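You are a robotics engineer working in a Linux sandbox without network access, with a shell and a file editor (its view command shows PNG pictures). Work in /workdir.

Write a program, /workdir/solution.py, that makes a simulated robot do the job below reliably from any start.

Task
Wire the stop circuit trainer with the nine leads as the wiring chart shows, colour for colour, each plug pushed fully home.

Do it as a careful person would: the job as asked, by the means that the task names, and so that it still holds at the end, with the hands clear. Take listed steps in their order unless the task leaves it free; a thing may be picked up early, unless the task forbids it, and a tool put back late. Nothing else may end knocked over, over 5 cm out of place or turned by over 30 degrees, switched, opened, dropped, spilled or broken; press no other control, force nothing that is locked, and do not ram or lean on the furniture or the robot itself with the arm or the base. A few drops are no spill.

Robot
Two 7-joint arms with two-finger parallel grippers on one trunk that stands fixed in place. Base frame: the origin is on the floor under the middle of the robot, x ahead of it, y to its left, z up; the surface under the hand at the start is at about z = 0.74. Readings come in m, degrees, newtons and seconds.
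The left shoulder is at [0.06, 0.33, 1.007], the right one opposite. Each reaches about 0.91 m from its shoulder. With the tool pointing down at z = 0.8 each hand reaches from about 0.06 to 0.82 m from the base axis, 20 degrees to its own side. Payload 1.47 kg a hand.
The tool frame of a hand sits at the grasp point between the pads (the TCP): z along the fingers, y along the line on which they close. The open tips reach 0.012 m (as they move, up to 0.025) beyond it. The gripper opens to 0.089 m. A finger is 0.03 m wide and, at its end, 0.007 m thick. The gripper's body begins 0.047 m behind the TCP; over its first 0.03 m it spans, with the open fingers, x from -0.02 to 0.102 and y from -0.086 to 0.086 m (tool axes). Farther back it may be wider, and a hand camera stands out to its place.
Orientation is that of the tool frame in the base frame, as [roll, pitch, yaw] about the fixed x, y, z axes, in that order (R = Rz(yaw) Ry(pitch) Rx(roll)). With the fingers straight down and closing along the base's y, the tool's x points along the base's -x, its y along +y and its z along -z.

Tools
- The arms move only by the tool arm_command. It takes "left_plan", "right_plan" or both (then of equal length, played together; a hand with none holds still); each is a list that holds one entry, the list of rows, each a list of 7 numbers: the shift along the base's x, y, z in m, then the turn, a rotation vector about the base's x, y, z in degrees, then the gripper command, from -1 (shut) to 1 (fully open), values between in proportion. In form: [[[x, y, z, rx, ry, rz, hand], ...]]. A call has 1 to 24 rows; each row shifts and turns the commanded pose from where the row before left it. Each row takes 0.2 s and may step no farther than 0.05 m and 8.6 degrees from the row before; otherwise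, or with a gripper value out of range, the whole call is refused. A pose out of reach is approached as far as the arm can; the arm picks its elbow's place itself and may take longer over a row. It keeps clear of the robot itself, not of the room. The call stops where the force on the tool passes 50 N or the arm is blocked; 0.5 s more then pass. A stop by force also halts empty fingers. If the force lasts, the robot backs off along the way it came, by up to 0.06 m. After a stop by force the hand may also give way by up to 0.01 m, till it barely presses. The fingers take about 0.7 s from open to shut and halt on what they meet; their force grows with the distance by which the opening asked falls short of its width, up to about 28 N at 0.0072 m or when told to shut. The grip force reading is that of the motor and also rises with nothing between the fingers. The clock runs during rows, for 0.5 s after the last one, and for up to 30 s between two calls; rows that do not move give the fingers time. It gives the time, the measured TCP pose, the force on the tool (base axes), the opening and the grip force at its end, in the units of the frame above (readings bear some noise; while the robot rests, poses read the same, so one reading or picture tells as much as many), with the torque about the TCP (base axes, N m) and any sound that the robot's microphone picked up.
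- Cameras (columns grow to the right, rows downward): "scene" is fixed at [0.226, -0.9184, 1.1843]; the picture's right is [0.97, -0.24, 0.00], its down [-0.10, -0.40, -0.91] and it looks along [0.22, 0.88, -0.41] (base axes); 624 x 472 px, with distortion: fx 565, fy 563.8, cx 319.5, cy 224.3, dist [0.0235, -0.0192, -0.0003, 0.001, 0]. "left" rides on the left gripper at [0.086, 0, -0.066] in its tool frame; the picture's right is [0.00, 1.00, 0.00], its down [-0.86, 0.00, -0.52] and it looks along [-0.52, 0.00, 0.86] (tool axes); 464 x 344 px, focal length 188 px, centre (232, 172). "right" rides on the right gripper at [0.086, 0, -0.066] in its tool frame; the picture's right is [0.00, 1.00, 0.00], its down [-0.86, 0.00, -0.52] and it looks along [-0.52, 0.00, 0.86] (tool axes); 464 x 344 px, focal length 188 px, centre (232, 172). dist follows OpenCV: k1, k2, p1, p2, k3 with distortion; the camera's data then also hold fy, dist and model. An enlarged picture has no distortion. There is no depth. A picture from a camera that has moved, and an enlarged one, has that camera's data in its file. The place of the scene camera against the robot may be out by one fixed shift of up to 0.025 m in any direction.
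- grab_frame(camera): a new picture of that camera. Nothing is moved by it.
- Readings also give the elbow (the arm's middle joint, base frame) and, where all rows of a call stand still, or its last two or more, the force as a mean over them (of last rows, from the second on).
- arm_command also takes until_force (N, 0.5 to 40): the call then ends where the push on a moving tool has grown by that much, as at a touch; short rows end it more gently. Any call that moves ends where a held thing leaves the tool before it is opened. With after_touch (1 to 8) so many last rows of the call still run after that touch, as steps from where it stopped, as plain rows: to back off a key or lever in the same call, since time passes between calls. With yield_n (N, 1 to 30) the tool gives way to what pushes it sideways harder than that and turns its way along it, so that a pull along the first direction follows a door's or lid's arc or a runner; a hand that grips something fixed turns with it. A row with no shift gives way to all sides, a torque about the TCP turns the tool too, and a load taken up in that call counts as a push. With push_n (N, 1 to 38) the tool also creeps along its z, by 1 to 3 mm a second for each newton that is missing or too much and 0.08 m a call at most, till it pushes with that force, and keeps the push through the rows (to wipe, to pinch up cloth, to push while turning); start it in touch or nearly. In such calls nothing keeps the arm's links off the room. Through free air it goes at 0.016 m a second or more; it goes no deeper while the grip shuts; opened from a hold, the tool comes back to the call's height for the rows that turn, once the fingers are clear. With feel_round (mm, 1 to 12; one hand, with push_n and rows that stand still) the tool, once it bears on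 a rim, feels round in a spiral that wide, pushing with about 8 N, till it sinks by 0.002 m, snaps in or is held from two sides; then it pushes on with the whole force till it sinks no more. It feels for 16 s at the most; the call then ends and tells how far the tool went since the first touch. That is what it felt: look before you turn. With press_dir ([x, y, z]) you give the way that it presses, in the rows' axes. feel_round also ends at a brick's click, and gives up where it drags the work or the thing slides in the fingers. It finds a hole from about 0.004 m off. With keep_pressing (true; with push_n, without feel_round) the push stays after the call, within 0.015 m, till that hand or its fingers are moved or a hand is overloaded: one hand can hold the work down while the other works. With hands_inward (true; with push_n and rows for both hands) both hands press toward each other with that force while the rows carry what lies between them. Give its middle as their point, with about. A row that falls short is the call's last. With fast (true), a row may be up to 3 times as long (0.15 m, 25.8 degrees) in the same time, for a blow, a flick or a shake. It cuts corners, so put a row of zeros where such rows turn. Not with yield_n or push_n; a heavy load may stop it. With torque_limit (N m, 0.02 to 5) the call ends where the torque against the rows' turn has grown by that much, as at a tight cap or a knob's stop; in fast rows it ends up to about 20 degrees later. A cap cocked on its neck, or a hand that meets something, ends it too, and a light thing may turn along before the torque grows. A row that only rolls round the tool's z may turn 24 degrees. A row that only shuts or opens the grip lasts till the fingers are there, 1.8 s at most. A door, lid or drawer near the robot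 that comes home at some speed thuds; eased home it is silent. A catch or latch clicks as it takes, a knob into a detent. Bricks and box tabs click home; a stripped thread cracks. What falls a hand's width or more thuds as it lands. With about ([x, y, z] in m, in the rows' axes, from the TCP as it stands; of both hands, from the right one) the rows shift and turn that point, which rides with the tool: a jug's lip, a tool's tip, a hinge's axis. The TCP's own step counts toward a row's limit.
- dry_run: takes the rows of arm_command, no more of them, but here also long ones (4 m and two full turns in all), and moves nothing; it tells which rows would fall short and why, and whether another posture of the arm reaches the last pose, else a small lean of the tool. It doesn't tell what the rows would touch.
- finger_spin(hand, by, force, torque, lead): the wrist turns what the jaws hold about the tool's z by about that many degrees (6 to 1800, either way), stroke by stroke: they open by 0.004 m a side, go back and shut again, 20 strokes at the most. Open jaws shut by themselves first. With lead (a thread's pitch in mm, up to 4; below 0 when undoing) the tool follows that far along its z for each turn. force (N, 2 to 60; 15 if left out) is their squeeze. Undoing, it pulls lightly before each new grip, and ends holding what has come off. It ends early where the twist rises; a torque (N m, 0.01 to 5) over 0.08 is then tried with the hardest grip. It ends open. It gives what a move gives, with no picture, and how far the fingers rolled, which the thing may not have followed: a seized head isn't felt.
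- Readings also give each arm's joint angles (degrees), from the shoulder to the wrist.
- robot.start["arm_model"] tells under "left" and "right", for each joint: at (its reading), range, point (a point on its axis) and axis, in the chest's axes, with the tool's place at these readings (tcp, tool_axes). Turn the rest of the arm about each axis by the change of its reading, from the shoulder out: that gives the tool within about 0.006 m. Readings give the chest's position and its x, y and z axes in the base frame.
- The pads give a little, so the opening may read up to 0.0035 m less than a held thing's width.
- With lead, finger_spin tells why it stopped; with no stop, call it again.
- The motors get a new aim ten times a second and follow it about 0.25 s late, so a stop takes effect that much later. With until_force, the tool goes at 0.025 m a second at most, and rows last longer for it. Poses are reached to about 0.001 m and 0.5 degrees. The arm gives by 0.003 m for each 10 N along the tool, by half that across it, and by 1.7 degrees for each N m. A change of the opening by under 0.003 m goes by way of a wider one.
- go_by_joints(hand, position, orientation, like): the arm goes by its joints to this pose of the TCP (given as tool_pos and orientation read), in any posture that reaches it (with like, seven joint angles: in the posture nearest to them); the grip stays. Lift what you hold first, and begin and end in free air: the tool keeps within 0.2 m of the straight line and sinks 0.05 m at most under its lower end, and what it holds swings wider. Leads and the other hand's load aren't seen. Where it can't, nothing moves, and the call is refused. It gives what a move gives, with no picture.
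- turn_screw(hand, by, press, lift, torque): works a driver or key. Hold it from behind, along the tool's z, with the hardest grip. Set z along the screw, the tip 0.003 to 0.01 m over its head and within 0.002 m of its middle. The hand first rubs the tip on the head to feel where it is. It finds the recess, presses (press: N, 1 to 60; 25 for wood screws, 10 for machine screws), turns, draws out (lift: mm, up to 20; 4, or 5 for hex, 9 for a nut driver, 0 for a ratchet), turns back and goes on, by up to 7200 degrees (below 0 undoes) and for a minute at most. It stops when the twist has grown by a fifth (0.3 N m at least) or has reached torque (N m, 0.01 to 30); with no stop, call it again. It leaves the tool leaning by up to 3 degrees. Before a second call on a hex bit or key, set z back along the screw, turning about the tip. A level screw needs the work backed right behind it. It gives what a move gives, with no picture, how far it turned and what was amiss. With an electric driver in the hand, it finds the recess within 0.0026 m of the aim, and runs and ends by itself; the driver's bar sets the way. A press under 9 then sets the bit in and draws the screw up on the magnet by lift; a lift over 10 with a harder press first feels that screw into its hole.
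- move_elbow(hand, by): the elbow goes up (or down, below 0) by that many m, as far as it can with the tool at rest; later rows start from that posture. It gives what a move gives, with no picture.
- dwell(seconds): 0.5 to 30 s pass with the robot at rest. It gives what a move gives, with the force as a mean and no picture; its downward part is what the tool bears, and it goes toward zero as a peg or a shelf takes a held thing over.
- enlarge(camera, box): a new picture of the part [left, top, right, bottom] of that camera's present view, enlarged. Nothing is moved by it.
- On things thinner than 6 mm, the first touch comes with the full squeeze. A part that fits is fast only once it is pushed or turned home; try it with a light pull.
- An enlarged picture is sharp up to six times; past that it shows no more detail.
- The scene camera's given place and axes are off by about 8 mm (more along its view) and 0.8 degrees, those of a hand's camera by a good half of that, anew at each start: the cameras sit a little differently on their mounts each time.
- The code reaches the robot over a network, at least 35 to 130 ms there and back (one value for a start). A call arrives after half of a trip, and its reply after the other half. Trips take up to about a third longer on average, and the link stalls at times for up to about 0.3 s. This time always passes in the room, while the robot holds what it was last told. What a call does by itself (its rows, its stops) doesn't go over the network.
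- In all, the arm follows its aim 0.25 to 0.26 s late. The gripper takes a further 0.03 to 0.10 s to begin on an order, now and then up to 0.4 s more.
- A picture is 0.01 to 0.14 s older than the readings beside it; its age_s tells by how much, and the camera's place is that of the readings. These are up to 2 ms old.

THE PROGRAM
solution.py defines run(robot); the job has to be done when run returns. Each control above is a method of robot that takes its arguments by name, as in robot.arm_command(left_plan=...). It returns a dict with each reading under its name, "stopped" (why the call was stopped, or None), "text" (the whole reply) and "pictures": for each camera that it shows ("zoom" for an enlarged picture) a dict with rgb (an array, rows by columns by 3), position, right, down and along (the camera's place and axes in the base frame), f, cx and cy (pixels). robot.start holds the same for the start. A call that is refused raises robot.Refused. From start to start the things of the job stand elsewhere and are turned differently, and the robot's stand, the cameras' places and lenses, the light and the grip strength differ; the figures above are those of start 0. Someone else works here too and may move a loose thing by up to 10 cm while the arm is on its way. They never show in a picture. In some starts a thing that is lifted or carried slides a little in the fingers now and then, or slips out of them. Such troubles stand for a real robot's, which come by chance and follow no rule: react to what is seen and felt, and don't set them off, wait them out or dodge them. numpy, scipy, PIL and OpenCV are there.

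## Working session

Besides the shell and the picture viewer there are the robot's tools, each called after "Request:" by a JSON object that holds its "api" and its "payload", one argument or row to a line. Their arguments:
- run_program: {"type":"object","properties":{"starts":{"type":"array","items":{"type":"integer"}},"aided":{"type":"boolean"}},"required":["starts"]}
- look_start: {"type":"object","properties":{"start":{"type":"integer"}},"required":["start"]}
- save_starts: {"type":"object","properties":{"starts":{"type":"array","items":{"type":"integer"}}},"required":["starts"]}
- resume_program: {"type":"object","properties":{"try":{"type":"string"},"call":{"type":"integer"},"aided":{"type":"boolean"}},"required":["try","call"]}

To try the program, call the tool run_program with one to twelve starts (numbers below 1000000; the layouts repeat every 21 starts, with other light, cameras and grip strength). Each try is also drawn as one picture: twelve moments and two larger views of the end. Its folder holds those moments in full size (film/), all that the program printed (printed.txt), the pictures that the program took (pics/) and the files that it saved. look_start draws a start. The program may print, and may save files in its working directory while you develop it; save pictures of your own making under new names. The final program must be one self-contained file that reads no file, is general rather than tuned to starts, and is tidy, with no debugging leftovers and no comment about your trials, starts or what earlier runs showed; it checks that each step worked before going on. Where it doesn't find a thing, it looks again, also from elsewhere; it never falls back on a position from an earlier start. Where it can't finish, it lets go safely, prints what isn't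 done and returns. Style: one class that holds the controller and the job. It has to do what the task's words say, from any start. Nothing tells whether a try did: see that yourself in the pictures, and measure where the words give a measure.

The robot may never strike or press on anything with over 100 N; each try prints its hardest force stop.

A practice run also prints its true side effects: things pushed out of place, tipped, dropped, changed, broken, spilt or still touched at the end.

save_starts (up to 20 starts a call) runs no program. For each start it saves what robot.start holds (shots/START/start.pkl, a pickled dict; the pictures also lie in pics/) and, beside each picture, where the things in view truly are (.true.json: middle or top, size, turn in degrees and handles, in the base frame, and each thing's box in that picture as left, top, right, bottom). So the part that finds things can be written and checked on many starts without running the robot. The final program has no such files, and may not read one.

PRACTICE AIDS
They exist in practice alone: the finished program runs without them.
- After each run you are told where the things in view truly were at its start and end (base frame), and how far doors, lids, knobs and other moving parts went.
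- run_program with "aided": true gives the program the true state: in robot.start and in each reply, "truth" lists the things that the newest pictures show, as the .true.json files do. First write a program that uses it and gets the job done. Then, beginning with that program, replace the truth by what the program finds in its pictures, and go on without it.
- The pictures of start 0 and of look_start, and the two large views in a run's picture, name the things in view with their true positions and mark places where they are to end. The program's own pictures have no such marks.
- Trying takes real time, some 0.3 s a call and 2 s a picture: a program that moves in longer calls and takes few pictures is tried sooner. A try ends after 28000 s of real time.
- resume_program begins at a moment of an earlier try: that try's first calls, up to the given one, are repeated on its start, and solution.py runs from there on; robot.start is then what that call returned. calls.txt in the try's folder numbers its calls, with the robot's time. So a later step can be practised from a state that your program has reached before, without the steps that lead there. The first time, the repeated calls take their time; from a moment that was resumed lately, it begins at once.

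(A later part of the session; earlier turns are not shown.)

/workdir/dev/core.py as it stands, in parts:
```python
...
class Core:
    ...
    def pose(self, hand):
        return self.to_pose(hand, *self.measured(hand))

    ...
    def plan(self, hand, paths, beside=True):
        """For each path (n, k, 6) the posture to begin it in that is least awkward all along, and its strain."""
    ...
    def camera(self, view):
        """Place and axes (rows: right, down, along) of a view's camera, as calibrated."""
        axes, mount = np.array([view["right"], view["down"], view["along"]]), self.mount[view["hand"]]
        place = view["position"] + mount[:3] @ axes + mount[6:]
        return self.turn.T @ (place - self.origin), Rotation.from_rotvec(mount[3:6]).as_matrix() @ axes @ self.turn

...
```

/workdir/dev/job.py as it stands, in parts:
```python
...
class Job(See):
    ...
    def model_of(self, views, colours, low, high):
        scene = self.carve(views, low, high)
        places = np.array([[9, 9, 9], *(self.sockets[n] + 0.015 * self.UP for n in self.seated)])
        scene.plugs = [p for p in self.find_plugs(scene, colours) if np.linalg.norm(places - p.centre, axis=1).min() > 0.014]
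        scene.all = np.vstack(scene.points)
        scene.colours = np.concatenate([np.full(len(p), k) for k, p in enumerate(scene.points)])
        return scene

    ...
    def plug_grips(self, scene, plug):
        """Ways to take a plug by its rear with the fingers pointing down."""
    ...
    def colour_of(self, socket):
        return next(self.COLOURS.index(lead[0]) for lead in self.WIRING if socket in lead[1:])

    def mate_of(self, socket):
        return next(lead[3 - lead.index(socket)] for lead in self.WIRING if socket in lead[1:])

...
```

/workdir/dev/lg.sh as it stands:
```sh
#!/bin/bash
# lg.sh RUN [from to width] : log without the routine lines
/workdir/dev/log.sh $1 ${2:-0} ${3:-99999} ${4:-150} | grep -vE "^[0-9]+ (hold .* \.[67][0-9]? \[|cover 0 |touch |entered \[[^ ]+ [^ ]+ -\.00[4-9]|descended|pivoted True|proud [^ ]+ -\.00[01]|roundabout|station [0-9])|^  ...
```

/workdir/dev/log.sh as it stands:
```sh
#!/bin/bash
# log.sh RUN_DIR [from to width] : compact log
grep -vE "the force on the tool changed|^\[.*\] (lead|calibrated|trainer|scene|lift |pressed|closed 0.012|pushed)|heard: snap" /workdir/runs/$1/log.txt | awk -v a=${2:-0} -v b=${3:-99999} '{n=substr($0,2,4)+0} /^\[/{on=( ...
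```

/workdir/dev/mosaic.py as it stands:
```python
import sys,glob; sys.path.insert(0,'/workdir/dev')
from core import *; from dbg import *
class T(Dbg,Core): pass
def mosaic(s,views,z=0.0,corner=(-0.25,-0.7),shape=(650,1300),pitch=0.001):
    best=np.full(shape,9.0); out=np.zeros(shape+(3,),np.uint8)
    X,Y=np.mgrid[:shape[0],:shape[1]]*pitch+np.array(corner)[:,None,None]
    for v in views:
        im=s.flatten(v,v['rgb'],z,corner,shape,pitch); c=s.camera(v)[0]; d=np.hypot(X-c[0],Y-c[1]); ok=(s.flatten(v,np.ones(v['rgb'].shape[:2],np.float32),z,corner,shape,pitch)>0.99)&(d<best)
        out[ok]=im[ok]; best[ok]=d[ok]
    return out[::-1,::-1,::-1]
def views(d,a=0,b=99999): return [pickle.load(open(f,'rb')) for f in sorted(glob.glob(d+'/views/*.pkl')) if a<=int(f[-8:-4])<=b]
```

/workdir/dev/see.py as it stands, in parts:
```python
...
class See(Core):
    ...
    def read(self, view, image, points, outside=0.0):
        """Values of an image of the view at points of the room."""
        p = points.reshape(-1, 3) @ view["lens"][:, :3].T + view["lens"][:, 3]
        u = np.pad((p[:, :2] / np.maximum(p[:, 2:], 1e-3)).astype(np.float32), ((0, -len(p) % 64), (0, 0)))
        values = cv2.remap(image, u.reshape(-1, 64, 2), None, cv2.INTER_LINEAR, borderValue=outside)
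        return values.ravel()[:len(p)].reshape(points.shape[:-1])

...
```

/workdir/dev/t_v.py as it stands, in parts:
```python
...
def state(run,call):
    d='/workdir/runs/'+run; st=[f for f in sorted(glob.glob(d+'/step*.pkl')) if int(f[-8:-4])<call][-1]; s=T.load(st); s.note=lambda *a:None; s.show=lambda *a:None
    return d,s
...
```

```bash
cd /workdir; cat dev/see.py | sed -n 261,505p
```

```text
        """Tell a barrel's pin end by its outlet and its pin."""
        options = []
        for rear, axis in ((rear, axis), (rear + self.BARREL * axis, -axis)):
            first, second = self.across(axis)
            angles = np.radians(np.arange(0, 360, 10))[:, None]
            ways = np.cos(angles) * first + np.sin(angles) * second
            r, s = np.mgrid[0.008:0.0141:0.002, -0.0018:0.002:0.0018].reshape(2, -1)[..., None]
            points = rear + (self.OUTLET + s) * axis + r * ways[:, None]
            outlet = (self.support(views, colour, points) * (points[..., 2] > self.floor(points) - 0.001)).mean(1)
            beside = self.support(views, colour, rear + (self.OUTLET + 3 * s[::3]) * axis + r[::3] * ways[:, None])
            beside += self.support(views, colour, rear + (self.OUTLET - 3 * s[::3]) * axis + r[::3] * ways[:, None])
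            outlet -= 0.2 * beside.mean(1)
            marks = []
            for view in views:
                side = self.unit(np.cross(axis, rear - view["eye"]))
                points = rear + np.linspace(0.035, 0.045, 6)[:, None, None] * axis + np.linspace(-0.0035, 0.0035, 11)[:, None] * side
                like, sure = self.evidence(view, colour, points)
                grey = np.log(self.read(view, view["grey"], points, 1.0))
                ridge = np.abs(grey - np.linspace(grey[:, 0], grey[:, -1], 11).T)[:, 2:-2].mean(1).clip(0, 0.25)
                metal = self.read(view, view["metal"], points)
                metal = 0.25 * (metal[:, 4:7].mean(1) - metal[:, [0, -1]].min(1)).clip(0, 1)
                marks += list(np.where(np.isnan(metal), ridge, (ridge + 2 * metal) / 3)[(sure & (like < 0.5) | (colour == 4) & sure).all(1)])
            pin = (sum(marks) + 0.2) / (len(marks) + 2)
            tip = rear + self.LENGTH * axis
            score = outlet.max() + 2.5 * pin - (tip[2] < self.floor(tip, -0.002) - 0.002 and axis[2] > -0.93)
            near = np.exp((outlet - outlet.max()) / 0.04) * (ways @ ways[outlet.argmax()] > 0.7)
            options.append(Record(colour=colour, rear=rear, axis=axis, outlet=self.unit(near @ ways), score=score, stub=outlet.max(), pin=pin))
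        worse, plug = sorted(options, key=lambda p: p.score)
        plug.margin, plug.centre = plug.score - worse.score, plug.rear + 0.015 * plug.axis
        return plug

    def showing(self, views, point):
        return [v for v in views if self.read(v, v["hidden"], point[None], 9.0)[0] < point[2] + 0.008]

    def find_plugs(self, scene, colours=range(5)):
        """Find the barrels among the carved cells and fit a plug to each."""
        k = np.arange(90) + 0.5
        axes = self.heading(k * 137.508) * np.sqrt(1 - (k / 90) ** 2)[:, None] + np.outer(k / 90, [0, 0, 1])
        axes = np.vstack([self.heading(np.arange(0, 180, 12.0)), axes[10:], [0, 0, 1]])
        first, second = self.across(axes)
        s, a, b = np.array([(s, a, b) for s in (-0.012, -0.006, 0, 0.006, 0.012)
                            for a, b in ((0.004, 0), (-0.004, 0), (0, 0.004), (0, -0.004))]).T[..., None]
        body = s * axes[:, None] + a * first[:, None] + b * second[:, None]
        for colour in colours:
            points = scene.points[colour]
            points = points[points[:, 2] > self.floor(points) + 0.003]
            points = points[np.round((points - scene.low) / self.CELL).sum(1) % 2 == 0]

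            def filled(p):
                hits, misses = self.poll(scene, colour, p)
                return np.where(hits >= 1 + 4 * misses, np.minimum(0.5 + 0.25 * hits, 1), 0.4 * (misses == 0))

            points = points[filled(points[:, None] + 0.0037 * np.vstack([np.eye(3), -np.eye(3)])).mean(1) > 0.8][:3000]
            if not len(points):
                continue
            fill = np.concatenate([filled(points[i:i + 200, None, None] + body).mean(2) for i in range(0, len(points), 200)])
            score, best = fill.max(1), fill.argmax(1)
            score = score + 0.02 * (np.abs(points[:, 2] - self.floor(points) - 0.006) < 0.002) * (best < 15)
            for _ in range(30):
                k = score.argmax()
                if score[k] < 0.78:
                    break
                views, axis = self.showing(scene.views, points[k]), axes[best[k]]
                rear, axis, quality, borne = self.fit_barrel(views, colour, points[k] - 0.015 * axis, axis)
                score[np.linalg.norm(points - points[k], axis=1) < 0.0055] = 0
                centre = rear + 0.015 * axis
                rivals = [p for p in scene.plugs if p.colour == colour and self.apart(centre, p.rear, p.axis, self.BARREL) < 0.0102]
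                if quality < 0.42 or borne < 18 or centre[2] < self.floor(centre, -0.003) + 0.002 or any(p.quality > quality for p in rivals):
                    continue
                plug = self.complete_plug(views, colour, rear, axis)
                plug.quality, plug.borne = quality, borne
                scene.plugs = [p for p in scene.plugs if not any(p is r for r in rivals)] + [plug]
                if quality > 0.6:
                    score[self.apart(points, plug.rear, plug.axis, self.BARREL) < 0.009] = 0
        return scene.plugs

    @staticmethod
    def apart(points, start, axis, length):
        """Distance of points from a straight piece."""
        offset = points - start
        return np.linalg.norm(offset - np.clip(offset @ axis, 0, length)[..., None] * axis, axis=-1)

    def mouths(self, plug):
        """Where a plug's cable may begin: the points, the ways, and a cost for each that differs from what was seen."""
        angles = np.radians(np.arange(0, 360, 30))[:, None]
        ways = np.tile(np.cos(angles) * plug.outlet + np.sin(angles) * np.cross(plug.axis, plug.outlet), (2, 1))
        along = np.repeat([self.OUTLET, self.BARREL - self.OUTLET], 12)[:, None]
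        return plug.rear + along * plug.axis + 0.012 * ways, ways, 2.5 * np.linalg.norm(ways - plug.outlet, axis=1) + 3 * (np.arange(24) > 11)

    def grow(self, scene, colour, points, ways, costs):
        """Follow a cable on from points; yields step by step the likeliest paths, their ways and their doubts."""
        tree, paths = cKDTree(np.vstack([scene.points[colour], [9, 9, 9]])), points[:, None]
        bends = np.radians([0] + [10] * 6 + [24] * 10)
        rolls = np.r_[0, np.arange(6) / 6, np.arange(10) / 10] * 2 * np.pi
        while True:
            first, second = self.across(ways)
            new = (np.cos(bends)[:, None] * ways[:, None] + np.sin(bends)[:, None] * (
                np.cos(rolls)[:, None] * first[:, None] + np.sin(rolls)[:, None] * second[:, None])).reshape(-1, 3)
            points = np.repeat(paths[:, -1], len(bends), 0) + self.STEP * new
            off = (tree.query(points, distance_upper_bound=0.005)[0].clip(0.0012, 0.005) - 0.0012) / 0.0038
            hits, misses = self.poll(scene, colour, points)
            cost = off * np.where(misses > hits + 1, 2.0, 0.8)
            cost += 3 * (points[:, 2] < self.floor(points, -0.002) - 0.001) * (points[:, 0] > self.TABLE[0])
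            cost += (costs[:, None] + 0.45 * (bends / bends[-1]) ** 2).ravel()
            if paths.shape[1] > 6:
                back = np.linalg.norm(points[::len(bends), None] - paths[:, :-4], axis=2).min(1)
                cost += 0.6 * np.repeat(back < 0.005, len(bends))
            order = np.argsort(cost)
            cells = np.c_[np.round(points[order] / 0.005), np.round(new[order] * 1.5)] @ 1000.0 ** np.arange(-3, 3)
            keep = order[np.sort(np.unique(cells, return_index=True)[1])[:200]]
            paths, ways, costs = np.concatenate([paths[keep // len(bends)], points[keep, None]], 1), new[keep], cost[keep]
            yield paths, ways, costs

    def trace(self, scene, plug, ends):
        """Follow the cable from a plug; gives the doubt and the path to each of the other plugs, and last to nowhere."""
        found, ends = [(np.inf, None)] * (len(ends) + 1), [self.mouths(end) for end in ends]
        for k, (paths, ways, costs) in zip(range(1, 80), self.grow(scene, plug.colour, *self.mouths(plug))):
            length = k * self.STEP + 0.024
            for n, (mouths, outward, odd) in enumerate(ends if length > 0.35 else ()):
                miss = (np.linalg.norm(paths[:, -1:] - mouths, axis=2) / 0.007) ** 2 + 3 * (1 + ways @ outward.T) + odd
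                doubt = costs + miss.min(1) + ((length - self.LEAD) / 0.012) ** 2
                if doubt.min() < found[n][0]:
                    found[n] = doubt.min(), paths[doubt.argmin()]
            if k == 73:
                found[-1] = costs[0] + 18, paths[0]
        return np.array([doubt for doubt, _ in found]), [path for _, path in found]

    def caught(self, scene, place):
        """The cable that runs under the plug in a socket: its colour, the side it passes on, and its two strands."""
        spokes, bends, best = np.arange(0, 360, 15), np.arange(-15, 46, 15), (0.0028, None)
        starts = place + 0.004 * self.heading(spokes) + [0, 0, 0.002]
        ways = self.heading(spokes[:, None, None] + np.outer([1, -1], 90 + bends))
        probes = starts[:, None, None, None] + ways[..., None, :] * np.arange(0.008, 0.021, 0.003)[:, None]
        for colour, points in enumerate(scene.points):
            off = cKDTree(np.vstack([points, [9, 9, 9]]) * [1, 1, 0.6]).query(probes * [1, 1, 0.6])[0].clip(0, 0.005).mean(3) + 1e-5 * np.abs(bends)
            k = off.min(2).mean(1).argmin()
            if off[k].min(1).mean() < best[0]:
                best = off[k].min(1).mean(), (colour, k, ways[k, [0, 1], off[k].argmin(1)])
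        self.note("caught", best)
        if best[1] is None:
            return None
        colour, k, ways = best[1]
        strands = [next(itertools.islice(self.grow(scene, colour, starts[k, None], way[None], np.zeros(1)), 15, None))[0][0] for way in ways]
        return colour, self.heading(spokes[k]), strands

    def settle(self, views, colour, path):
        """Fit a traced cable to the middle of what the views show of it, which tells its height well."""
        n = len(path)
        bend = np.kron(np.diff(np.eye(n), 2, 0), np.eye(3))
        for band in (0.0045, 0.004, 0.004):
            way, spread = self.unit(np.gradient(path, axis=0)), np.linspace(-band, band, 13)
            blocks, pull = 0.3 * way[:, :, None] * way[:, None] + 0.004 * np.eye(3), np.zeros((n, 3))
            for view in views:
                side = self.unit(np.cross(way, path - view["eye"]))
                like, sure = self.evidence(view, colour, path[:, None] + side[:, None] * spread[:, None])
                offset, width = like @ spread / (like.sum(1) + 1e-6), like.sum(1) * band / 6
                good = sure.all(1) & (like[:, [0, -1]].max(1) < 0.4) & (width > 0.0015) & (width < 0.0055)
                weight = good / (1 + (offset / (0.4 * band)) ** 2)
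                blocks += weight[:, None, None] * side[:, :, None] * side[:, None]
                pull += (weight * offset)[:, None] * side
            stiff = 0.25 * bend.T @ bend
            path = path + np.linalg.solve(linalg.block_diag(*blocks) + stiff, pull.ravel() - stiff @ path.ravel()).reshape(n, 3)
            path[:, 2] = np.maximum(path[:, 2], np.where(path[:, 0] > self.TABLE[0], self.floor(path, -0.002) + 0.0012, -1))
        return path

    def find_leads(self, scene, colour, count, fixed=()):
        """The likeliest leads of a colour; each has a path, and its plugs at its start and, if seen, at its end."""
        plugs, links = sorted([p for p in scene.plugs if p.colour == colour], key=lambda p: -p.quality)[:2 * count + 2], {}
        plugs = [p for k, p in enumerate(plugs) if p.quality > 0.55 or all(np.linalg.norm(p.centre - q.centre) > 0.016 for q in plugs[:k])]
        for i, plug in enumerate([*fixed, *plugs]):
            others = [(j, p) for j, p in enumerate([*fixed, *plugs]) if j != i]
            for (j, end), doubt, path in zip(others + [(i, None)], *self.trace(scene, plug, [p for _, p in others])):
                ends, key = [plug, end] if end else [plug], frozenset((i, j))
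                doubt += sum(30 * max(0, 0.7 - p.quality) for p in ends) + 12 * (not end) - 15 * (min(key) < len(fixed))
                if doubt < min(75, links[key].doubt if key in links else 75):
                    links[key] = Record(colour=colour, plugs=ends, doubt=doubt, path=path, key=key)
        options = [(75 * count, [])] + [(75 * (count - 1) + link.doubt, [link]) for link in links.values()]
        for a, b in itertools.combinations(links.values(), 2) if count > 1 else ():
            if not a.key & b.key:
                options.append((a.doubt + b.doubt + 0.9 * (cKDTree(a.path).query(b.path)[0] < 0.004).sum(), [a, b]))
        least, leads = min(options, key=lambda option: option[0])
        for lead in leads:
            lead.path = self.settle(scene.views, colour, lead.path)
            lead.margin = min(cost for cost, others in options if not any(lead is other for other in others)) - least
        return leads

    def body(self, lead):
        """Points all along a lead, with its plugs, and how thick it is at each."""
        parts = [np.linspace(lead.path[:-1], lead.path[1:], 4, endpoint=False).swapaxes(0, 1).reshape(-1, 3)]
        for plug in lead.plugs:
            parts.append(plug.rear + self.OUTLET * plug.axis + np.outer(np.arange(0.006, 0.012, 0.00125), plug.outlet))
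            parts.append(plug.rear + np.outer(np.arange(0.031, 0.046, 0.00125), plug.axis))
        barrels = [plug.rear + np.outer(np.arange(0.004, 0.027, 0.00125), plug.axis) for plug in lead.plugs]
        return np.vstack(parts + barrels), np.repeat([0.001, 0.004], [sum(map(len, parts)), sum(map(len, barrels))])

    def crossings(self, lower, upper):
        """Where two leads cross as seen from above: the place, and by how much the second is higher."""
        (a, ra), (b, rb) = self.body(lower), self.body(upper)
        gap = np.linalg.norm(a[:, None, :2] - b[:, :2], axis=2) - np.maximum(ra[:, None], rb)
        runs, n = ndimage.label(gap < 0, np.ones((3, 3)))
        found = []
        for k in range(1, n + 1):
            i, j = np.nonzero(runs == k)
            found.append((a[i].mean(0), (b[j, 2] - a[i, 2]).mean(), rb[j].mean() > 0.002))
        return found

    def edges(self, eye, rear, axis):
        """Points and normals of what shows of a held plug: barrel's ends, pin, and the hole in its rear."""
        points, normals = (a[[5, 7, 13, 15, *range(16, 29)]] for a in self.contour(eye, rear, axis))
        side = self.unit(np.cross(axis, rear - eye))
        onward = self.unit(axis - (axis @ self.unit(rear + self.LENGTH * axis - eye)) * self.unit(rear + self.LENGTH * axis - eye))
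        flanks = np.repeat([side, -side], 3, 0)
        pin = rear + np.tile([0.0405, 0.0425, 0.0445], 2)[:, None] * axis + 0.0019 * flanks
        ahead = self.unit(np.cross(np.cross(axis, onward), axis))
        tip = rear + self.LENGTH * axis + 0.001 * ahead + np.outer([-0.0003, 0.0003], side)
        spokes = self.heading(np.arange(0, 360, 45.0))[:, :2] @ [side, ahead]
        return np.vstack([points, pin, tip, rear + 0.002 * spokes]), np.vstack([normals, flanks, onward, onward, spokes])

    def gauge(self, views, rear, axis, anchor):
        """Fit a held plug to the edges in its hand's pictures, in tool axes; gives its pose and how clear that is.

        The anchor (s, normal, level) is a plane that the point s of its axis is known to lie in."""
        mount, (s, normal, level) = self.mount[views[0]["hand"]], anchor
        eye, axes = self.EYE + mount[:3] @ self.EYE_AXES, Rotation.from_rotvec(mount[3:6]).as_matrix() @ self.EYE_AXES
        images = [np.log(cv2.GaussianBlur(v["rgb"].astype(np.float32), (0, 0), 0.7) + 10) for v in views]
        sideways, sight = np.array([0.0, 1.0, 0.0]), rear + s * axis - eye
        slide, hinge = self.unit(np.cross(normal, sideways)), eye + sight * (level - eye @ normal) / (sight @ normal)
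        for reach, *ranges in ((0.0007, (0.012, 49), (25, 51), (0, 1), (0, 1)), (0.0006, (0.0012, 7), (2.4, 7), (0.002, 9), (3, 7)),
                               (0.0004, (0.0005, 7), (1, 7), (0.0005, 7), (1, 7))):
            along, pitch, aside, skew = np.array(np.meshgrid(*(np.linspace(-r, r, n) for r, n in ranges))).reshape(4, -1, 1)
            turns = Rotation.from_rotvec(pitch * sideways + skew * np.cross(sideways, axis), degrees=True)
            hinges = hinge + along * slide + aside * sideways
            points, normals = self.edges(eye, hinge - s * axis, axis)
            probes = points - hinge + np.array([-reach, reach])[:, None, None] * normals
            seen = ((turns.as_matrix() @ probes.reshape(-1, 3).T).swapaxes(1, 2) + (hinges - eye)[:, None]) @ axes.T
            score = 0
            for view, image in zip(views, images):
                pixels = (view["f"] * seen[..., :2] / seen[..., 2:] + (view["cx"] - 0.5, view["cy"] - 0.5)).astype(np.float32)
                inside, outside = np.split(cv2.remap(image, pixels, None, cv2.INTER_LINEAR, borderMode=cv2.BORDER_REPLICATE), 2, 1)
                steps = np.abs(outside - inside).max(2)
                steps[:, -8:] = (outside - inside)[:, -8:].max(2).clip(0)
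                score = score + (steps / (steps + 0.2)).mean(1) / len(views)
            weight = np.exp((score - score.max()) / 0.002)
            hinge, axis = weight @ hinges / weight.sum(), self.unit(weight @ turns.apply(axis))
        return hinge - s * axis, axis, score.max()
```

```bash
cd /workdir; for k in 200 201 202 203 204 205 206 207 208; do echo "== $k"; dev/log.sh 033_start$k 0 99999 130 | grep -E "RESULT|RESEAT|UNPINCH" | sed -E 's/^([0-9]+) RESULT /\1 /' | awk '{ if ($0 ~ /True$/ && $2!="cable") printf "%s ", $3; else printf "\n  %s\n   ", $0 }' | grep -v '^ *$' | cut -c1-110; echo; done | head -230
```

```text
== 200
R N 
  317 cable D True
   D H 
  559 cable C True
   C G B F A E 
  1240 cable J True
  1313 cable J True
   P 
  1472 cable M True
  1515 RESEAT P <black plug P right [-120 -170 50] c1.9+0.0>
  1562 second OUT False
  1612 RESEAT P <black plug P right [-120 -170 50] c0.6+0.0>
  1654 second OUT False
   OUT M V- J 
  1994 UNPINCH J None None None
   V+ 
  2186 cable K True
   K 
  2307 UNPINCH K None [-.866 -.5 . ] None
  2331 UNPINCH K None [-.866 -.5 . ] None
  2377 RESEAT K <red plug K right [0 -225 52] c34.6+0.0>

== 201
R N 
  307 cable D True
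   D H 
  504 UNPINCH H None None None
   B F C G A 
  952 UNPINCH A <yellow cable35 A left [-11 56 38] c38.0+0.0> [-1. . .] (9, ([-.0461, .0657, .0626, -143.3, . 
  982 UNPINCH A <yellow cable25 A left [-1 64 37] c40.8+0.0> [-.9659 -.2588 . ] (9, ([-.0315, .0613, .0626, -1
  1012 UNPINCH A None [-.9659 -.2588 . ] None
  1058 RESEAT A <yellow plug A left [0 90 52] c40.2+0.0>
   E C G J V+ 
  1615 cable M True
   M V- P 
  1900 RESEAT P <black plug P right [-120 -170 50] c0.8+0.0>
  1943 second OUT False
  1991 RESEAT P <black plug P right [-120 -170 50] c1.3+0.0>
  2038 second OUT False
  2091 RESEAT P <black plug P right [-120 -170 50] c0.0+0.0>
  2145 second OUT False
   OUT 
  2269 cable K True
   K IN 

== 202
B F D H 
  451 cable C True
   C 
  607 second G False
  680 second G False
   G 
  810 cable R True
   R N 
  1019 cable P False
  1082 cable M True
   M V- 
  1293 cable P True
   P 
  1502 second OUT False
  1542 RESEAT P <black plug P right [-120 -170 50] c35.7+0.0>
  1646 second OUT False
   OUT J 
  1879 cable K True
   V+ K IN 
  2141 cable A False
  2480 cable A False
  2531 cable A False
   A E 
  2919 UNPINCH B <green cable30 B right [-92 62 42] c81.4+0.0> [.7071 -.7071 . ] (9, ([-.066 , .0454, .0631, 9

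== 203
  143 cable D True
   D H J V+ 
  529 cable P True
   P 
  674 RESEAT P <black plug P left [-120 -170 50] c0.4+0.0>
  718 second OUT False
  726 UNPINCH P <black cable40 P left [-138 -137 39] c2.0+0.0> [.9659 .2588 . ] (9, ([-.0791, -.132 , .0626, 2
  791 RESEAT P <black plug P right [-120 -170 50] c0.1+0.0>
  833 second OUT False
  881 RESEAT P <black plug P left [-120 -170 50] c1.2+0.0>
  925 second OUT False
  970 RESEAT P <black plug P right [-120 -170 50] c0.9+0.0>
  1023 second OUT False
  1064 RESEAT P <black plug P left [-120 -170 50] c1.0+0.0>
  1125 second OUT False
   OUT 
  1253 cable B True
   B F A E 
  1684 cable R True
  1750 cable R True
  1818 cable R True
  1885 cable R True
   R N 
  2103 cable K False
  2164 cable K False
   V+ 
  2360 cable K True
   K IN 
  2564 UNPINCH IN None None None
  2608 cable C True
   C 
  2717 UNPINCH C None None None
  2773 RESEAT C <green plug C left [-40 90 50] c1.3+0.0>
  2844 second G False

== 204
R N 
  298 cable P True
   P OUT 
  534 cable B True
   B F 
  756 cable D True
  809 plug D False
   D H A E 
  1148 UNPINCH E <yellow cable35 E left [11 31 37] c5.5+0.0> [.866 -.5 . ] (9, ([.0511, -.002 , .0626, 40.4248
   C 
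  1290 UNPINCH C <yellow cable30 C left [-54 65 38] c5.3+0.0> [.866 -.5 . ] (9, ([-.015 , .0506, .0626, -93.2 
   G 
  1413 UNPINCH G None [-.2588 -.9659 . ] None
  1435 UNPINCH G None [-.2588 -.9659 . ] None
  1448 RESEAT G <green plug G left [-80 0 52] c0.2+0.0>
  1520 UNPINCH G <green cable30 G left [-61 -21 38] c4.7+0.0> [-.866 -.5 . ] (9, ([-.1051, -.0395, .0626, -84.
  1609 cable J True
   M 
  1747 RESEAT M <blue plug M right [-40 -170 50] c0.0+0.0>
  1788 second V- False
   V- 
  1918 cable J True
   J V+ 
  2140 cable K True
  2208 cable K True
   K 
  2378 second IN False
  2422 RESEAT K <red plug K right [0 -225 50] c1.6+0.0>
  2472 second IN False
   IN 

== 205
D H B F A 
  590 RESEAT A <yellow plug A left [0 90 50] c0.3+0.0>
  631 second E False
   E R N J 
  1020 UNPINCH J None None None
  1083 RESEAT J <red plug J right [0 -170 50] c0.0+0.0>
  1139 second V+ False
  1195 cable P False
   V+ K 
  1542 cable C True
  1613 cable M True
   IN C 
  1787 UNPINCH C <yellow cable25 C left [-31 66 38] c4.0+0.0> [-.866 -.5 . ] (9, ([-.063 , .0542, .0626, -101.
  1823 UNPINCH C None None None
  1883 RESEAT C <green plug C left [-40 90 50] c3.8+0.0>
  1953 second G False
   G M 
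  2164 RESEAT M <blue plug M right [-40 -170 50] c0.1+0.0>
  2209 second V- False
   V- 
  2347 cable P True
   P 
  2496 RESEAT P <black plug P right [-120 -170 50] c15.2+0.0>
  2539 second OUT False
   OUT 
  2773 UNPINCH P None None None

== 206
D H B F J 
  567 cable K False
  614 RESEAT J <red plug J right [0 -170 50] c0.0+0.0>
  655 second V+ False
   V+ 
  783 cable R True
   R 
  932 RESEAT R <blue plug R right [-120 -225 50] c1.0+0.0>
  972 second N False
   N P OUT M V- C G K IN 
  1724 cable A True
   A 
  1897 second E False
  1945 RESEAT A <yellow plug A left [0 90 50] c30.9+0.0>
  1974 second E False
  2016 RESEAT A <yellow plug A right [0 90 50] c7.8+0.0>
  2041 second E False
  2086 RESEAT A <yellow plug A left [0 90 50] c1.1+0.0>
  2117 second E False
  2159 RESEAT A <yellow plug A right [0 90 50] c2.9+0.0>
  2201 second E False
  2210 UNPINCH A None None None
   E 

== 207
R 
  218 RESEAT R <blue plug R right [-120 -225 50] c0.0+0.0>
  259 second N False
   N J 
  488 cable M True
  552 cable K False
  621 cable K True
   V+ K IN M V- 
  1078 cable B True
   B F A E 
  1454 cable D True
   D H C 
  1771 cable P True
  1811 RESEAT C <green plug C left [-40 90 50] c4.5+0.0>
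  1854 second G False
   G P 
  2094 RESEAT P <black plug P right [-120 -170 50] c1.8+0.0>
  2139 second OUT False
  2195 second OUT False
  2236 RESEAT P <black plug P right [-120 -170 50] c7.7+0.0>
  2283 second OUT False
   OUT 

== 208
D H 
  304 cable R True
   R N B F 
  684 cable J True
  751 cable J True
  821 cable J True
   J V+ K 
  1111 RESEAT K <red plug K right [0 -225 50] c1.0+0.0>
  1151 second IN False
   IN 
  1280 cable A True
  1345 cable M True
```

```bash
cd /workdir; for k in 200 201 202 203 204 205 206 207 208 209; do dev/log.sh 033_start$k 0 99999 150 | grep -B3 -E "RESEAT" | grep -E "refined|partner|RESEAT" | awk -v k=$k '{ if ($2=="RESEAT") {print k, $1, $3, "|", last; last=""} else last=last" "$2" "$3" "$4" "$5" "$6" "$7" "$8" "$9" "$10" "$11" "$12}' | cut -c1-190; done
```

```text
200 1515 P |  refined None         
200 1612 P |  refined None         
200 2377 K | 
201 1058 A | 
201 1900 P |  refined None         
201 1991 P |  refined None         
201 2091 P |  refined None         
202 1542 P |  refined None         
203 674 P |  refined None         
203 791 P |  refined None         
203 881 P |  refined None         
203 970 P |  refined None         
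203 1064 P |  refined None         
203 2773 C |  refined None         
204 1448 G | 
204 1747 M |  refined None         
204 2422 K |  refined None         
205 590 A |  refined None         
205 1083 J |  refined <red plug V+ right [7 -383 7] c18.9+0.0>  
205 1883 C |  refined None         
205 2164 M |  refined None         
205 2496 P |  refined None         
206 614 J |  partner [([.0728, -.3668, .0062])] doubt -8 margin 25 [.06 -.46 . refined None         
206 932 R |  partner [([.0282, -.4732, .0145])] doubt -6 margin 29 [.02 -.5 . refined None         
206 1945 A |  refined None         
206 2016 A |  refined None         
206 2086 A |  refined None         
206 2159 A |  refined None         
207 218 R |  partner [] doubt 42 margin 19 [-.07 -.53 . ]  refined None         
207 1811 C |  refined None         
207 2094 P |  refined None         
207 2236 P |  refined None         
208 1111 K |  refined <red plug IN right [-35 -433 7] c19.8+0.0>  
208 1760 M |  refined <blue plug V- right [-26 -392 6] c28.2+0.0>  
208 2068 C |  refined None         
208 2376 P |  refined None         
209 536 B |  partner [([.0671, -.0142, .0154])] doubt 9 margin 18 [.17 -.08 . refined None         
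209 1614 P |  refined None         
209 1938 C |  refined <green plug G right [72 41 24] c20.4+0.0>  
209 2038 C |  refined None         
209 2239 C |  refined None         
209 2397 C |  refined None         
209 2584 C |  refined None         
209 2776 C |  refined None         
```

```bash
cd /workdir; cat dev/t_g.py dev/t_f.py dev/t_x.py dev/t_v.py dev/t_t.py; dev/log.sh 033_start201 1840 2150 170 | grep -vE "hold|touch|entered|cover" | head -70; grep -E "\] scene" runs/033_start201/log.txt | awk '{n=substr($0,2,4)+0} n>1840&&n<2170' | cut -c1-200
```

```text
from vis import *
ims=[]
for a in sys.argv[3:]:
    r,cs=a.split(':')
    for c in map(int,cs.split(',')):
        c=max(k for k in range(c-15,c+1) if os.path.exists('/workdir/runs/%s/views/%04d.pkl'%(r,k)))
        v=pickle.load(open('/workdir/runs/%s/views/%04d.pkl'%(r,c),'rb')); im=v['rgb'][...,::-1].copy()
        if sys.argv[2][-1]=='c': im=im[:,120:344]
        im=np.ascontiguousarray((255*(im/255.)**0.7).astype(np.uint8)); cv2.putText(im,str(c),(4,22),0,0.8,(255,0,255),2); ims.append(im)
mont(ims,'/workdir/pics/a.png',int(sys.argv[1]),float(sys.argv[2].rstrip('c')))
# t_f.py RUN:call[:n] ... : the scene at that call with its last views
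from vis import *
ims=[]
for d in sys.argv[1:]:
    d,c,*n=d.split(':'); d='/workdir/runs/'+d; c=int(c); V=[v for v in views(d,c-30,c) if v['hand']!='scene']
    sc=cv2.imread(d+'/scenes/%04d.png'%c); f=min(464/sc.shape[1],344/sc.shape[0])
    ims+=[V[-int(k)]['rgb'][...,::-1] for k in (n[0].split(',') if n else (1,3))]+[cv2.resize(sc,None,fx=f,fy=f,interpolation=cv2.INTER_AREA)]
mont(ims,'/workdir/pics/a.png',3,0.95)
from t_w import *
from vis import likeim,mont
run,c=sys.argv[1].split(':'); s,sc,t=survey_at(run,int(c)); ks=list(map(int,sys.argv[2].split(',')))
top=vis.top(s,sc,[l.path for l in sc.leads],px=0.0012)
ims=[]
for k in ks: v=sc.views[k]; ims+=[v['rgb'][...,::-1],likeim(v)]
a=np.vstack([np.hstack(ims[i:i+2]) for i in range(0,len(ims),2)]); f=a.shape[1]/top.shape[1]
cv2.imwrite('/workdir/pics/a.png',np.vstack([cv2.resize(top,(a.shape[1],int(top.shape[0]*f))),a]))
# offline: refine on stored close-up views: t_v.py RUN call colour socket
from rig import *
from mosaic import views
import glob
def state(run,call):
    d='/workdir/runs/'+run; st=[f for f in sorted(glob.glob(d+'/step*.pkl')) if int(f[-8:-4])<call][-1]; s=T.load(st); s.note=lambda *a:None; s.show=lambda *a:None
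    return d,s
if __name__=='__main__':
  for run,call,pt in (('028_start110',309,[-.097,.255,.007]),('028_start110',472,[-.111,.321,.007])):
    d,s=state(run,call); V=[v for v in views(d,call-10,call) if v['hand']!='scene'][-4:]; pt=np.array(pt)
    print([(v['call'],v['hand']) for v in V], s.arms['left']['point'][0], {h:round(s.service[h,'H'],2) for h in s.HANDS})
    sc=s.model_of(V,[1],pt-0.084,pt+0.084)
    for p in sc.plugs:
        print(p.centre,p.axis,p.outlet,p.quality,p.margin)
        G=s.plug_grips(sc,p); print([round(g.cost,1) for g in G], G[0].pose)
        for h in s.HANDS: print(h,s.plan(h,np.array([[np.r_[g.pose[:2], s.HOVER, g.pose[3:]], g.pose] for g in G]),False)[1])
# t_t.py RUN step_call c1,c2.. : rgb and like images
from rig import *
from vis import likeim,mont
import glob
d='/workdir/runs/'+sys.argv[1]; calls=list(map(int,sys.argv[2].split(',')))
st=[f for f in sorted(glob.glob(d+'/step*.pkl')) if int(f[-8:-4])<calls[0]][-1]; s=T.load(st); ims=[]
print(s.balance)
for c in calls:
    v=s.study(pickle.load(open(d+'/views/%04d.pkl'%c,'rb'))); ims+=[v['rgb'][...,::-1],likeim(v)]
mont(ims,'/workdir/pics/a.png',2,float(sys.argv[3]) if len(sys.argv)>3 else 1.4)
1851 proud P -.0003
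1854 RESULT plug P True
1854 ===== 15 ['V-', 'P'] stalls 0 pops 0
1900 refined None
1900 RESEAT P <black plug P right [-120 -170 50] c0.8+0.0>
1907 descended [.0006 -.0005 -.0002 .1965 .1 . ] [.7 .3001 -.2 ] False
1909 cmd right 6 {'until_force': 25} [-.1199 -.1698 .1066 -44.7 .1 . ] w .0125 F [.2 .5 .2] ['heard: pop']
1915 spot [-.07 -.45 . ] .0125
1917 approach (([-.09, -.31, .28, -44.8 , .1 , . ]), (3.5), (3.5))
1940 proud P -.0004
1943 RESULT second OUT False
1943 ===== 15 ['V-', 'P'] stalls 1 pops 0
1991 refined None
1991 RESEAT P <black plug P right [-120 -170 50] c1.3+0.0>
1996 descended [. -.0004 .0004 360.1968 -. .2 ] [-.4 -.0001 .6 ] False
1998 cmd right 6 {'until_force': 25} [-.1204 -.1704 .108 134.7 -. -.2 ] w .0125 F [.1 .5 .5] ['heard: pop']
2004 spot [-.06 -.46 . ] .0125
2005 approach (([-.09, -.32, .28, 89.9 , .1 , . ]), (5.2), (4.3))
2035 proud P -.0006
2038 RESULT second OUT False
2038 ===== 15 ['V-', 'P'] stalls 2 pops 0
2082 jump refused it found no way there; nothing moved [[-29. -12. -1. 148. 10. 35. -38.]
 [-33. -40. 25. 176. 78. 21. -79.]]
2084 jump refused it found no way there; nothing moved [[-32. -24. 4. 162. 43. 28. -66.]
 [-33. -40. 25. 176. 78. 21. -79.]]
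2085 roundabout [. . . . .]
2086 jump refused it found no way there; nothing moved [[-18. -12. -. 114. . 78. -19.]
 [-33. -40. 25. 176. 78. 21. -79.]]
2088 jump refused it found no way there; nothing moved [[-30. -26. -2. 148. 34. 54. -63.]
 [-33. -40. 25. 176. 78. 21. -79.]]
2091 refined None
2091 RESEAT P <black plug P right [-120 -170 50] c0.0+0.0>
2098 descended [-.0009 .0003 -.0001 -360.002 .1 .2 ] [.0999 .4 .3 ] False
2100 cmd right 6 {'until_force': 25} [-.1205 -.1699 .107 -90.1914 -.1 -.1 ] w .0125 F [.9 .4 -.4] ['heard: pop']
2106 spot [-.07 -.47 . ] .0125
2108 approach (([-.1 , -.32, .28, -. , -.1 , . ]), (4.3), (4.3))
2142 proud P -.0004
2145 RESULT second OUT False
2145 ===== 15 ['V-', 'P'] stalls 3 pops 0
[1886 3143.7   226] scene [1856, 1866, 1879] (32,-267,6 q90 m68) (60,-122,7 q83 m55) (100,-135,20 q43 m30) (-80,-460,5 q74 m52) (-68,-459,14 q43 m76) (-78,-452,13 q44 m94)
[1900 3165.9   226] scene [1893] (-80,-461,6 q91 m78)
[1975 3286.1   233] scene [1945, 1955, 1968] (32,-267,7 q88 m66) (60,-122,6 q79 m54) (-88,-469,5 q81 m53)
[1991 3312.4   234] scene [1982] (-88,-469,5 q92 m78)
[2070 3443.1   241] scene [2040, 2050, 2062] (31,-267,6 q91 m70) (60,-122,7 q76 m63) (-44,-380,5 q80 m60) (-46,-374,15 q42 m94)
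[2091 3473.2   242] scene [2077] (-44,-381,6 q88 m80)
```

```bash
cd /workdir/dev; cat > t_z.py <<'EOF'
# why refine gave None
from t_v import *
import re
for k in range(200,210):
    run='033_start%d'%k; L=open('/workdir/runs/%s/log.txt'%run).read().split('\n')
    for i,l in enumerate(L):
        if 'refined None' in l and 'RESEAT' in L[i+1]:
            call=int(l[1:5]); sock=L[i+1].split('RESEAT ')[1].split()[0]
            d,s=state(run,call)
            j=max(j for j in range(i) if '] scene' in L[j]); first=int(re.search(r'scene \[(\d*)',L[j]).group(1) or call)
            V=[v for v in views(d,first,call) if v['hand']!='scene']
            if not V: print(k,call,'no views'); continue
            v=V[0]; eye,ax=s.camera(v); r=np.array([(232-v['cx'])/v['f'],(172-v['cy'])/v['f'],1])@ax; pt=eye+r*(0.006-eye[2])/r[2]
            col=s.colour_of(sock); sc=s.model_of(V,[col],pt-0.084,pt+0.084)
            out='%d %d %s n%d pt%s'%(k,call,sock,len(V),(pt*1000).round()[:2])
            for p in sorted(sc.plugs,key=lambda p:-p.quality)[:1]:
                G=s.plug_grips(sc,p)
                out+=' c%s d%.0f ax%s q%.2f G%s'%((p.centre*1000).round(),1000*np.linalg.norm(p.centre-pt),p.axis.round(1),p.quality,[round(g.cost) for g in G][:1])
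                if G:
                    for h in s.HANDS:
                        r=np.linalg.norm((p.centre-s.arms[h]['point'][0])[:2])
                        out+=' %s r%.2f s%.1f sv%.1f'%(h[0],r,s.plan(h,np.array([[np.r_[g.pose[:2], s.HOVER, g.pose[3:]], g.pose] for g in G]),False)[1].min(),s.service[h,s.mate_of(sock)])
            print(out)
EOF
python t_z.py
```

```text
200 1515 P n4 pt[ 111. -261.]
200 1612 P n4 pt[-303. -472.]
201 1900 P n4 pt[ -78. -460.] c[ -80. -461.    6.] d2 ax[ 0.9 -0.5 -0. ] q0.91 G[0] l r0.92 s11.1 sv0.1 r r0.43 s1.4 sv0.0
201 1991 P n4 pt[ -85. -470.] c[ -88. -469.    5.] d3 ax[ 0.8 -0.6 -0. ] q0.92 G[0] l r0.93 s11.1 sv0.1 r r0.42 s1.3 sv0.0
201 2091 P n4 pt[ -42. -380.] c[ -44. -381.    6.] d2 ax[ 0.9 -0.5 -0. ] q0.88 G[0] l r0.87 s11.1 sv0.1 r r0.44 s1.0 sv0.0
202 1542 P n4 pt[  16. -284.] c[  16. -282.   11.] d6 ax[-0.4  0.8  0.4] q0.89 G[]
203 674 P n4 pt[   0. -267.] c[   1. -270.   11.] d7 ax[ 0.2 -0.9  0.4] q0.89 G[]
203 791 P n4 pt[-152. -291.] c[-148. -289.   13.] d8 ax[-0.7 -0.4  0.6] q0.91 G[]
203 881 P n4 pt[ -64. -362.] c[ -63. -364.   14.] d8 ax[-0.5 -0.5  0.7] q0.92 G[]
203 970 P n4 pt[-120. -296.] c[-118. -295.   10.] d5 ax[ 0.2 -0.9  0.4] q0.93 G[]
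203 1064 P n4 pt[  -2. -403.] c[   0. -402.   15.] d9 ax[-0.5 -0.4  0.8] q0.88 G[]
203 2773 C n4 pt[135. 273.] c[134. 270.   7.] d3 ax[ 0.3  1.  -0. ] q0.89 G[]
204 1747 M n4 pt[  89. -382.] c[  91. -380.    6.] d3 ax[ 0.7 -0.7  0. ] q0.91 G[]
204 2422 K n4 pt[ 73. -47.] c[ 73. -45.   7.] d3 ax[ 0.7 -0.7  0. ] q0.83 G[]
205 590 A n4 pt[-60. 198.] c[-59. 197.   7.] d1 ax[-0.9 -0.3  0. ] q0.91 G[]
205 1883 C n4 pt[ -6. 334.] c[ -4. 333.   6.] d2 ax[ 1.  -0.2 -0. ] q0.91 G[0] l r0.42 s1.4 sv0.0 r r0.74 s11.0 sv0.0
205 2164 M n4 pt[ -28. -351.] c[ -30. -347.   16.] d11 ax[0.2 0.5 0.9] q0.90 G[]
205 2496 P n4 pt[ -31. -287.] c[ -32. -288.    6.] d2 ax[-1.   0.1 -0. ] q0.83 G[]
206 614 J n4 pt[  73. -369.] c[  73. -367.    7.] d2 ax[ 0.9 -0.4 -0. ] q0.91 G[1] l r0.86 s11.1 sv0.0 r r0.45 s1.1 sv0.0
206 932 R n4 pt[  28. -479.] c[  28. -473.   15.] d11 ax[-0.6  0.1  0.8] q0.91 G[]
206 1945 A n4 pt[ 80. -60.] c[ 80. -61.   6.] d2 ax[-0.8 -0.5 -0. ] q0.78 G[]
206 2016 A n4 pt[ 80. -62.] c[ 80. -60.   6.] d2 ax[-0.9 -0.5  0. ] q0.65 G[]
206 2086 A n4 pt[ 70. -42.] c[ 71. -44.   6.] d2 ax[0.8 0.6 0. ] q0.88 G[]
206 2159 A n4 pt[ 72. -45.] c[ 72. -44.   8.] d3 ax[ 0.8  0.6 -0.2] q0.89 G[]
207 218 R n4 pt[ -70. -533.]
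207 1811 C n4 pt[78. 58.] c[77. 58.  7.] d1 ax[ 0.6  0.8 -0.1] q0.89 G[]
207 2094 P n4 pt[ -23. -204.] c[ -11. -196.   46.] d42 ax[0.6 0.7 0.4] q0.59 G[]
207 2236 P n4 pt[-156. -198.]
208 2068 C n4 pt[ -14. -261.] c[  -2. -261.   35.] d31 ax[ 0.8 -0.   0.5] q0.90 G[]
208 2376 P n4 pt[-94. 154.] c[-80. 150.  40.] d36 ax[-1.  -0.1  0.2] q0.49 G[]
209 536 B n4 pt[ 67. -17.] c[ 80. -16.  10.] d14 ax[-0.9 -0.4 -0.3] q0.82 G[]
209 1614 P n4 pt[ -17. -286.] c[ -18. -286.    6.] d0 ax[-0.9 -0.3 -0. ] q0.89 G[]
209 2038 C n4 pt[ 45. 295.] c[ 49. 295.  16.] d11 ax[-0.1  0.1  1. ] q0.87 G[]
209 2239 C n4 pt[79. 19.] c[80. 19.  6.] d1 ax[-0.9  0.4  0. ] q0.63 G[]
209 2397 C n4 pt[83. -3.] c[84. -4.  7.] d1 ax[-0.6  0.8  0. ] q0.87 G[]
209 2584 C n4 pt[ 79. -54.] c[ 80. -54.   7.] d1 ax[-0.3  1.  -0. ] q0.83 G[]
209 2776 C n4 pt[ 82. -38.] c[ 83. -39.   7.] d1 ax[-0.7  0.7  0.1] q0.71 G[]
```

```bash
cd /workdir; dev/lg.sh 033_start209 0 99999 125 | grep -vE "^[0-9]+ (approach|spot|choices|=====|refined <|cover|hold|jump refused|entered|proud|sweep|leads|face)" | head -150
```

```text
18 ODDJUMP left [[41.0, -2.0, 5.0, 134.0, -10.0, 42.0, 53.0], [72.0, 2.0, .0, 128.0, -13.0, 47.0, 80.0], [53.0, 2.0, 19.0, 12
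134 cmd left 2 {'until_force': 5} [.0158 .2985 .1319 -124.2 -. -.1 ] w .0 F [-.7 -.4 .3] ['stopped in row 2 (left hand): the 
134 put down .0
137 RESULT plug B False
193 cmd left 16 {'until_force': 5} [.016 .315 .3627 -57.8 -.1 .2 ] w .0 F [-.6 -.1 -.5] ['heard: thud', 'stopped in row 10 (l
193 put down .0
196 RESULT plug B False
263 cmd left 20 {'until_force': 14} [.0106 .164 .0881 90.0183 23.3 .1 ] w .0 F [.6 .5 -.2] ['stopped in row 18 (left hand): t
263 pivoted False [.5998 .5002 -.2 ] .0
265 put down .0
268 RESULT plug B False
319 closed .0028
326 lay out [.02 .36 . ] [.21 .21 . ] .0028
334 RESULT cable B True
428 RESULT plug B True
485 closed .0024
487 lay out [.01 -.48 . ] None .0024
487 put down .0024
494 RESULT cable J False
527 partner [([.0671, -.0142, .0154])] doubt 9 margin 18 [.17 -.08 . ]
536 refined None
536 RESEAT B <yellow plug B left [-80 90 50] c0.2+0.0>
543 cmd left 6 {'until_force': 25} [-.0798 .09 .1078 .0183 -.2 -.1 ] w .0123 F [.6 -.8 -.4] ['heard: pop']
548 cmd left 18 [-.0796 .3701 .5397 8.7 -.1 -.1 ] w .0123 F [. . .] ['heard: thud']
613 RESULT second F False
649 partner [([-.074 , .3116, .006 ])] doubt -1 margin 27 [-.08 .37 . ]
671 closed .0115
679 cmd left 20 {'until_force': 14} [-.1297 .1691 .0792 90.0183 52. -.1 ] w .0004 F [-.7 1.8 -1.2] ['stopped in row 7 (left h
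679 pivoted False [-.7006 1.7 -1.2 ] .0004
681 put down .0004
684 RESULT second F False
716 partner [([-.1298, .1997, .0061])] doubt 17 margin 26 [-.07 .39 . ]
772 RESULT second F True
781 caught (0.0028, None)
781 UNPINCH F None None None
824 cmd left 20 {'until_force': 14} [.0303 .1626 .0815 89.7 51. .2 ] w .0002 F [.9 . .5] ['stopped in row 10 (left hand): the
824 pivoted False [.9 .0003 .5 ] .0002
826 put down .0002
829 RESULT plug A False
881 closed .0024
888 lay out [-.04 -.46 . ] [.17 -.55 . ] .0024
889 ODDJUMP right [[-4.0, 3.0, -18.0, 113.0, 1.0, 39.0, -1.0], [-21.0, 2.0, .0, 113.0, -.0, 65.0, 2.0], [-4.0, 2.0, -17.0, 11
898 RESULT cable J True
996 RESULT plug D True
1048 closed .0
1048 not taken .0 [.3 .0001 -.3 ] None
1051 RESULT cable C False
1105 closed .0027
1112 lay out [.2 .29 . ] [. .42 . ] .0027
1120 RESULT cable A True
1173 closed .0028
1180 lay out [.21 .19 . ] [.17 .42 . ] .0028
1188 RESULT cable A True
1241 closed .0025
1245 cmd left 10 {'until_force': 5} [.047 .2952 .5396 -4.0 .1 . ] w .0025 F [-.4 -.4 .4] ['heard: thud']
1248 lay out [.08 .36 . ] [-.09 .25 . ] .0025
1257 RESULT cable C True
1287 partner [([-.0419, .2531, .0065])] doubt -7 margin 15 [-.06 .36 . ]
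1343 RESULT second H True
1409 cmd left 16 {'until_force': 14} [.03 .1694 .0844 90.0183 35.1 . ] w .0001 F [-.1 -.2 -.6] ['stopped in row 10 (left hand
1409 pivoted False [-.0999 -.2 -.6 ] .0001
1411 put down .0001
1414 RESULT plug C False
1477 cmd left 10 [.04 .3611 .4288 4.9 25.9 .1 ] w .0001 F [.6 .8 -.6] ['heard: thud', 'stopped in row 10 (left hand): the hel
1477 put down .0001
1480 RESULT plug C False
1569 RESULT plug P True
1614 refined None
1614 RESEAT P <black plug P right [-120 -170 50] c1.4+0.0>
1628 cmd right 6 {'until_force': 25} [-.1197 -.1701 .1075 -44.5 .1 .1 ] w .0126 F [1.1 .3 .5] ['heard: pop']
1661 RESULT second OUT False
1717 closed .0119
1760 RESULT second OUT True
1825 RESULT plug C True
1887 cmd left 20 {'until_force': 14} [.0471 .0043 .0872 .2183 30.9 -.1 ] w .0001 F [.5 .2 .5] ['stopped in row 16 (left hand)
1887 pivoted False [.4999 .2002 .5 ] .0001
1889 put down .0001
1892 RESULT second G False
1938 RESEAT C <green plug C left [-40 90 50] c0.9+0.0>
1949 cmd left 6 {'until_force': 25} [-.0406 .0899 .1076 -119.5 .3 -.2 ] w .0125 F [-.7 -.1 -.2] ['heard: pop']
1988 RESULT second G False
2038 refined None
2038 RESEAT C <green plug C left [-40 90 50] c0.7+0.0>
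2046 cmd left 6 {'until_force': 25} [-.0399 .0902 .1063 -164.7 .1 -.2 ] w .0123 F [.1 .4 1.2] ['heard: pop']
2129 RESULT second G False
2187 ODDJUMP left [[12.0, -9.0, -8.0, 138.0, -1.0, 51.0, -122.0], [-19.0, -.0, 55.0, 118.0, .0, 62.0, 36.0], [-2.0, -.0, 38.0
2192 cmd left 20 {'until_force': 14} [.0515 .005 .0788 .1183 51.7 . ] w .0 F [-1.3 -.6 .8] ['stopped in row 8 (left hand): th
2192 pivoted False [-1.2 -.6004 .8 ] .0
2194 put down .0
2197 RESULT second G False
2239 refined None
2239 RESEAT C <green plug C left [-40 90 50] c0.5+0.0>
2249 closed .0118
2250 cmd left 6 {'until_force': 25} [-.0404 .0902 .1075 -120.2817 -.1 . ] w .0118 F [-.4 .3 .5] ['heard: pop']
2285 RESULT second G False
2347 cmd left 20 {'until_force': 14} [.0498 .0053 .0796 -.0817 51.9 . ] w .0 F [.2 .5 -.5] ['stopped in row 8 (left hand): th
2347 pivoted False [.1998 .5001 -.5 ] .0
2349 put down .0
2352 RESULT second G False
2390 ODDJUMP right [[23.0, -3.0, 11.0, 138.0, -10.0, 36.0, 41.0], [52.0, .0, .0, 141.0, -62.0, 31.0, 105.0], [29.0, .0, 23.0,
2397 refined None
2397 RESEAT C <green plug C left [-40 90 50] c0.5+0.0>
2409 cmd left 6 {'until_force': 25} [-.0406 .0899 .1067 14.6 -.1 -.1 ] w .0122 F [.4 .6 . ] ['heard: pop']
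2474 RESULT second G False
2536 cmd left 20 {'until_force': 14} [.043 -.0143 .0807 .2183 50.6 -.1 ] w .0001 F [.1 .3 -.3] ['stopped in row 11 (left hand
2536 pivoted False [.0999 .3 -.3 ] .0001
2538 put down .0001
2541 RESULT second G False
2584 refined None
2584 RESEAT C <green plug C left [-40 90 50] c0.5+0.0>
2595 cmd left 6 {'until_force': 25} [-.0398 .09 .1074 -29.7 -.1 .1 ] w .0121 F [-.2 .4 .2] ['heard: pop']
2657 RESULT second G False
2721 ODDJUMP left [[.0, -1.0, 1.0, 129.0, .0, 51.0, 44.0], [-19.0, -.0, 55.0, 118.0, .0, 62.0, 36.0], [18.0, -.0, 19.0, 118.0
2726 cmd left 20 {'until_force': 14} [.0471 .0048 .0877 -.0817 28.3 . ] w .0 F [1.3 .8 . ] ['stopped in row 17 (left hand): t
2726 pivoted False [1.2 .8004 . ] .0
2728 put down .0
2731 RESULT second G False
2776 refined None
2776 RESEAT C <green plug C left [-40 90 50] c0.5+0.0>
2786 closed .0117
2787 cmd left 6 {'until_force': 25} [-.0407 .0891 .1072 -29.6 -. . ] w .0117 F [-. .7 -.3] ['heard: pop']
2820 RESULT second G False
```

View /workdir/runs/033_start209/film.png

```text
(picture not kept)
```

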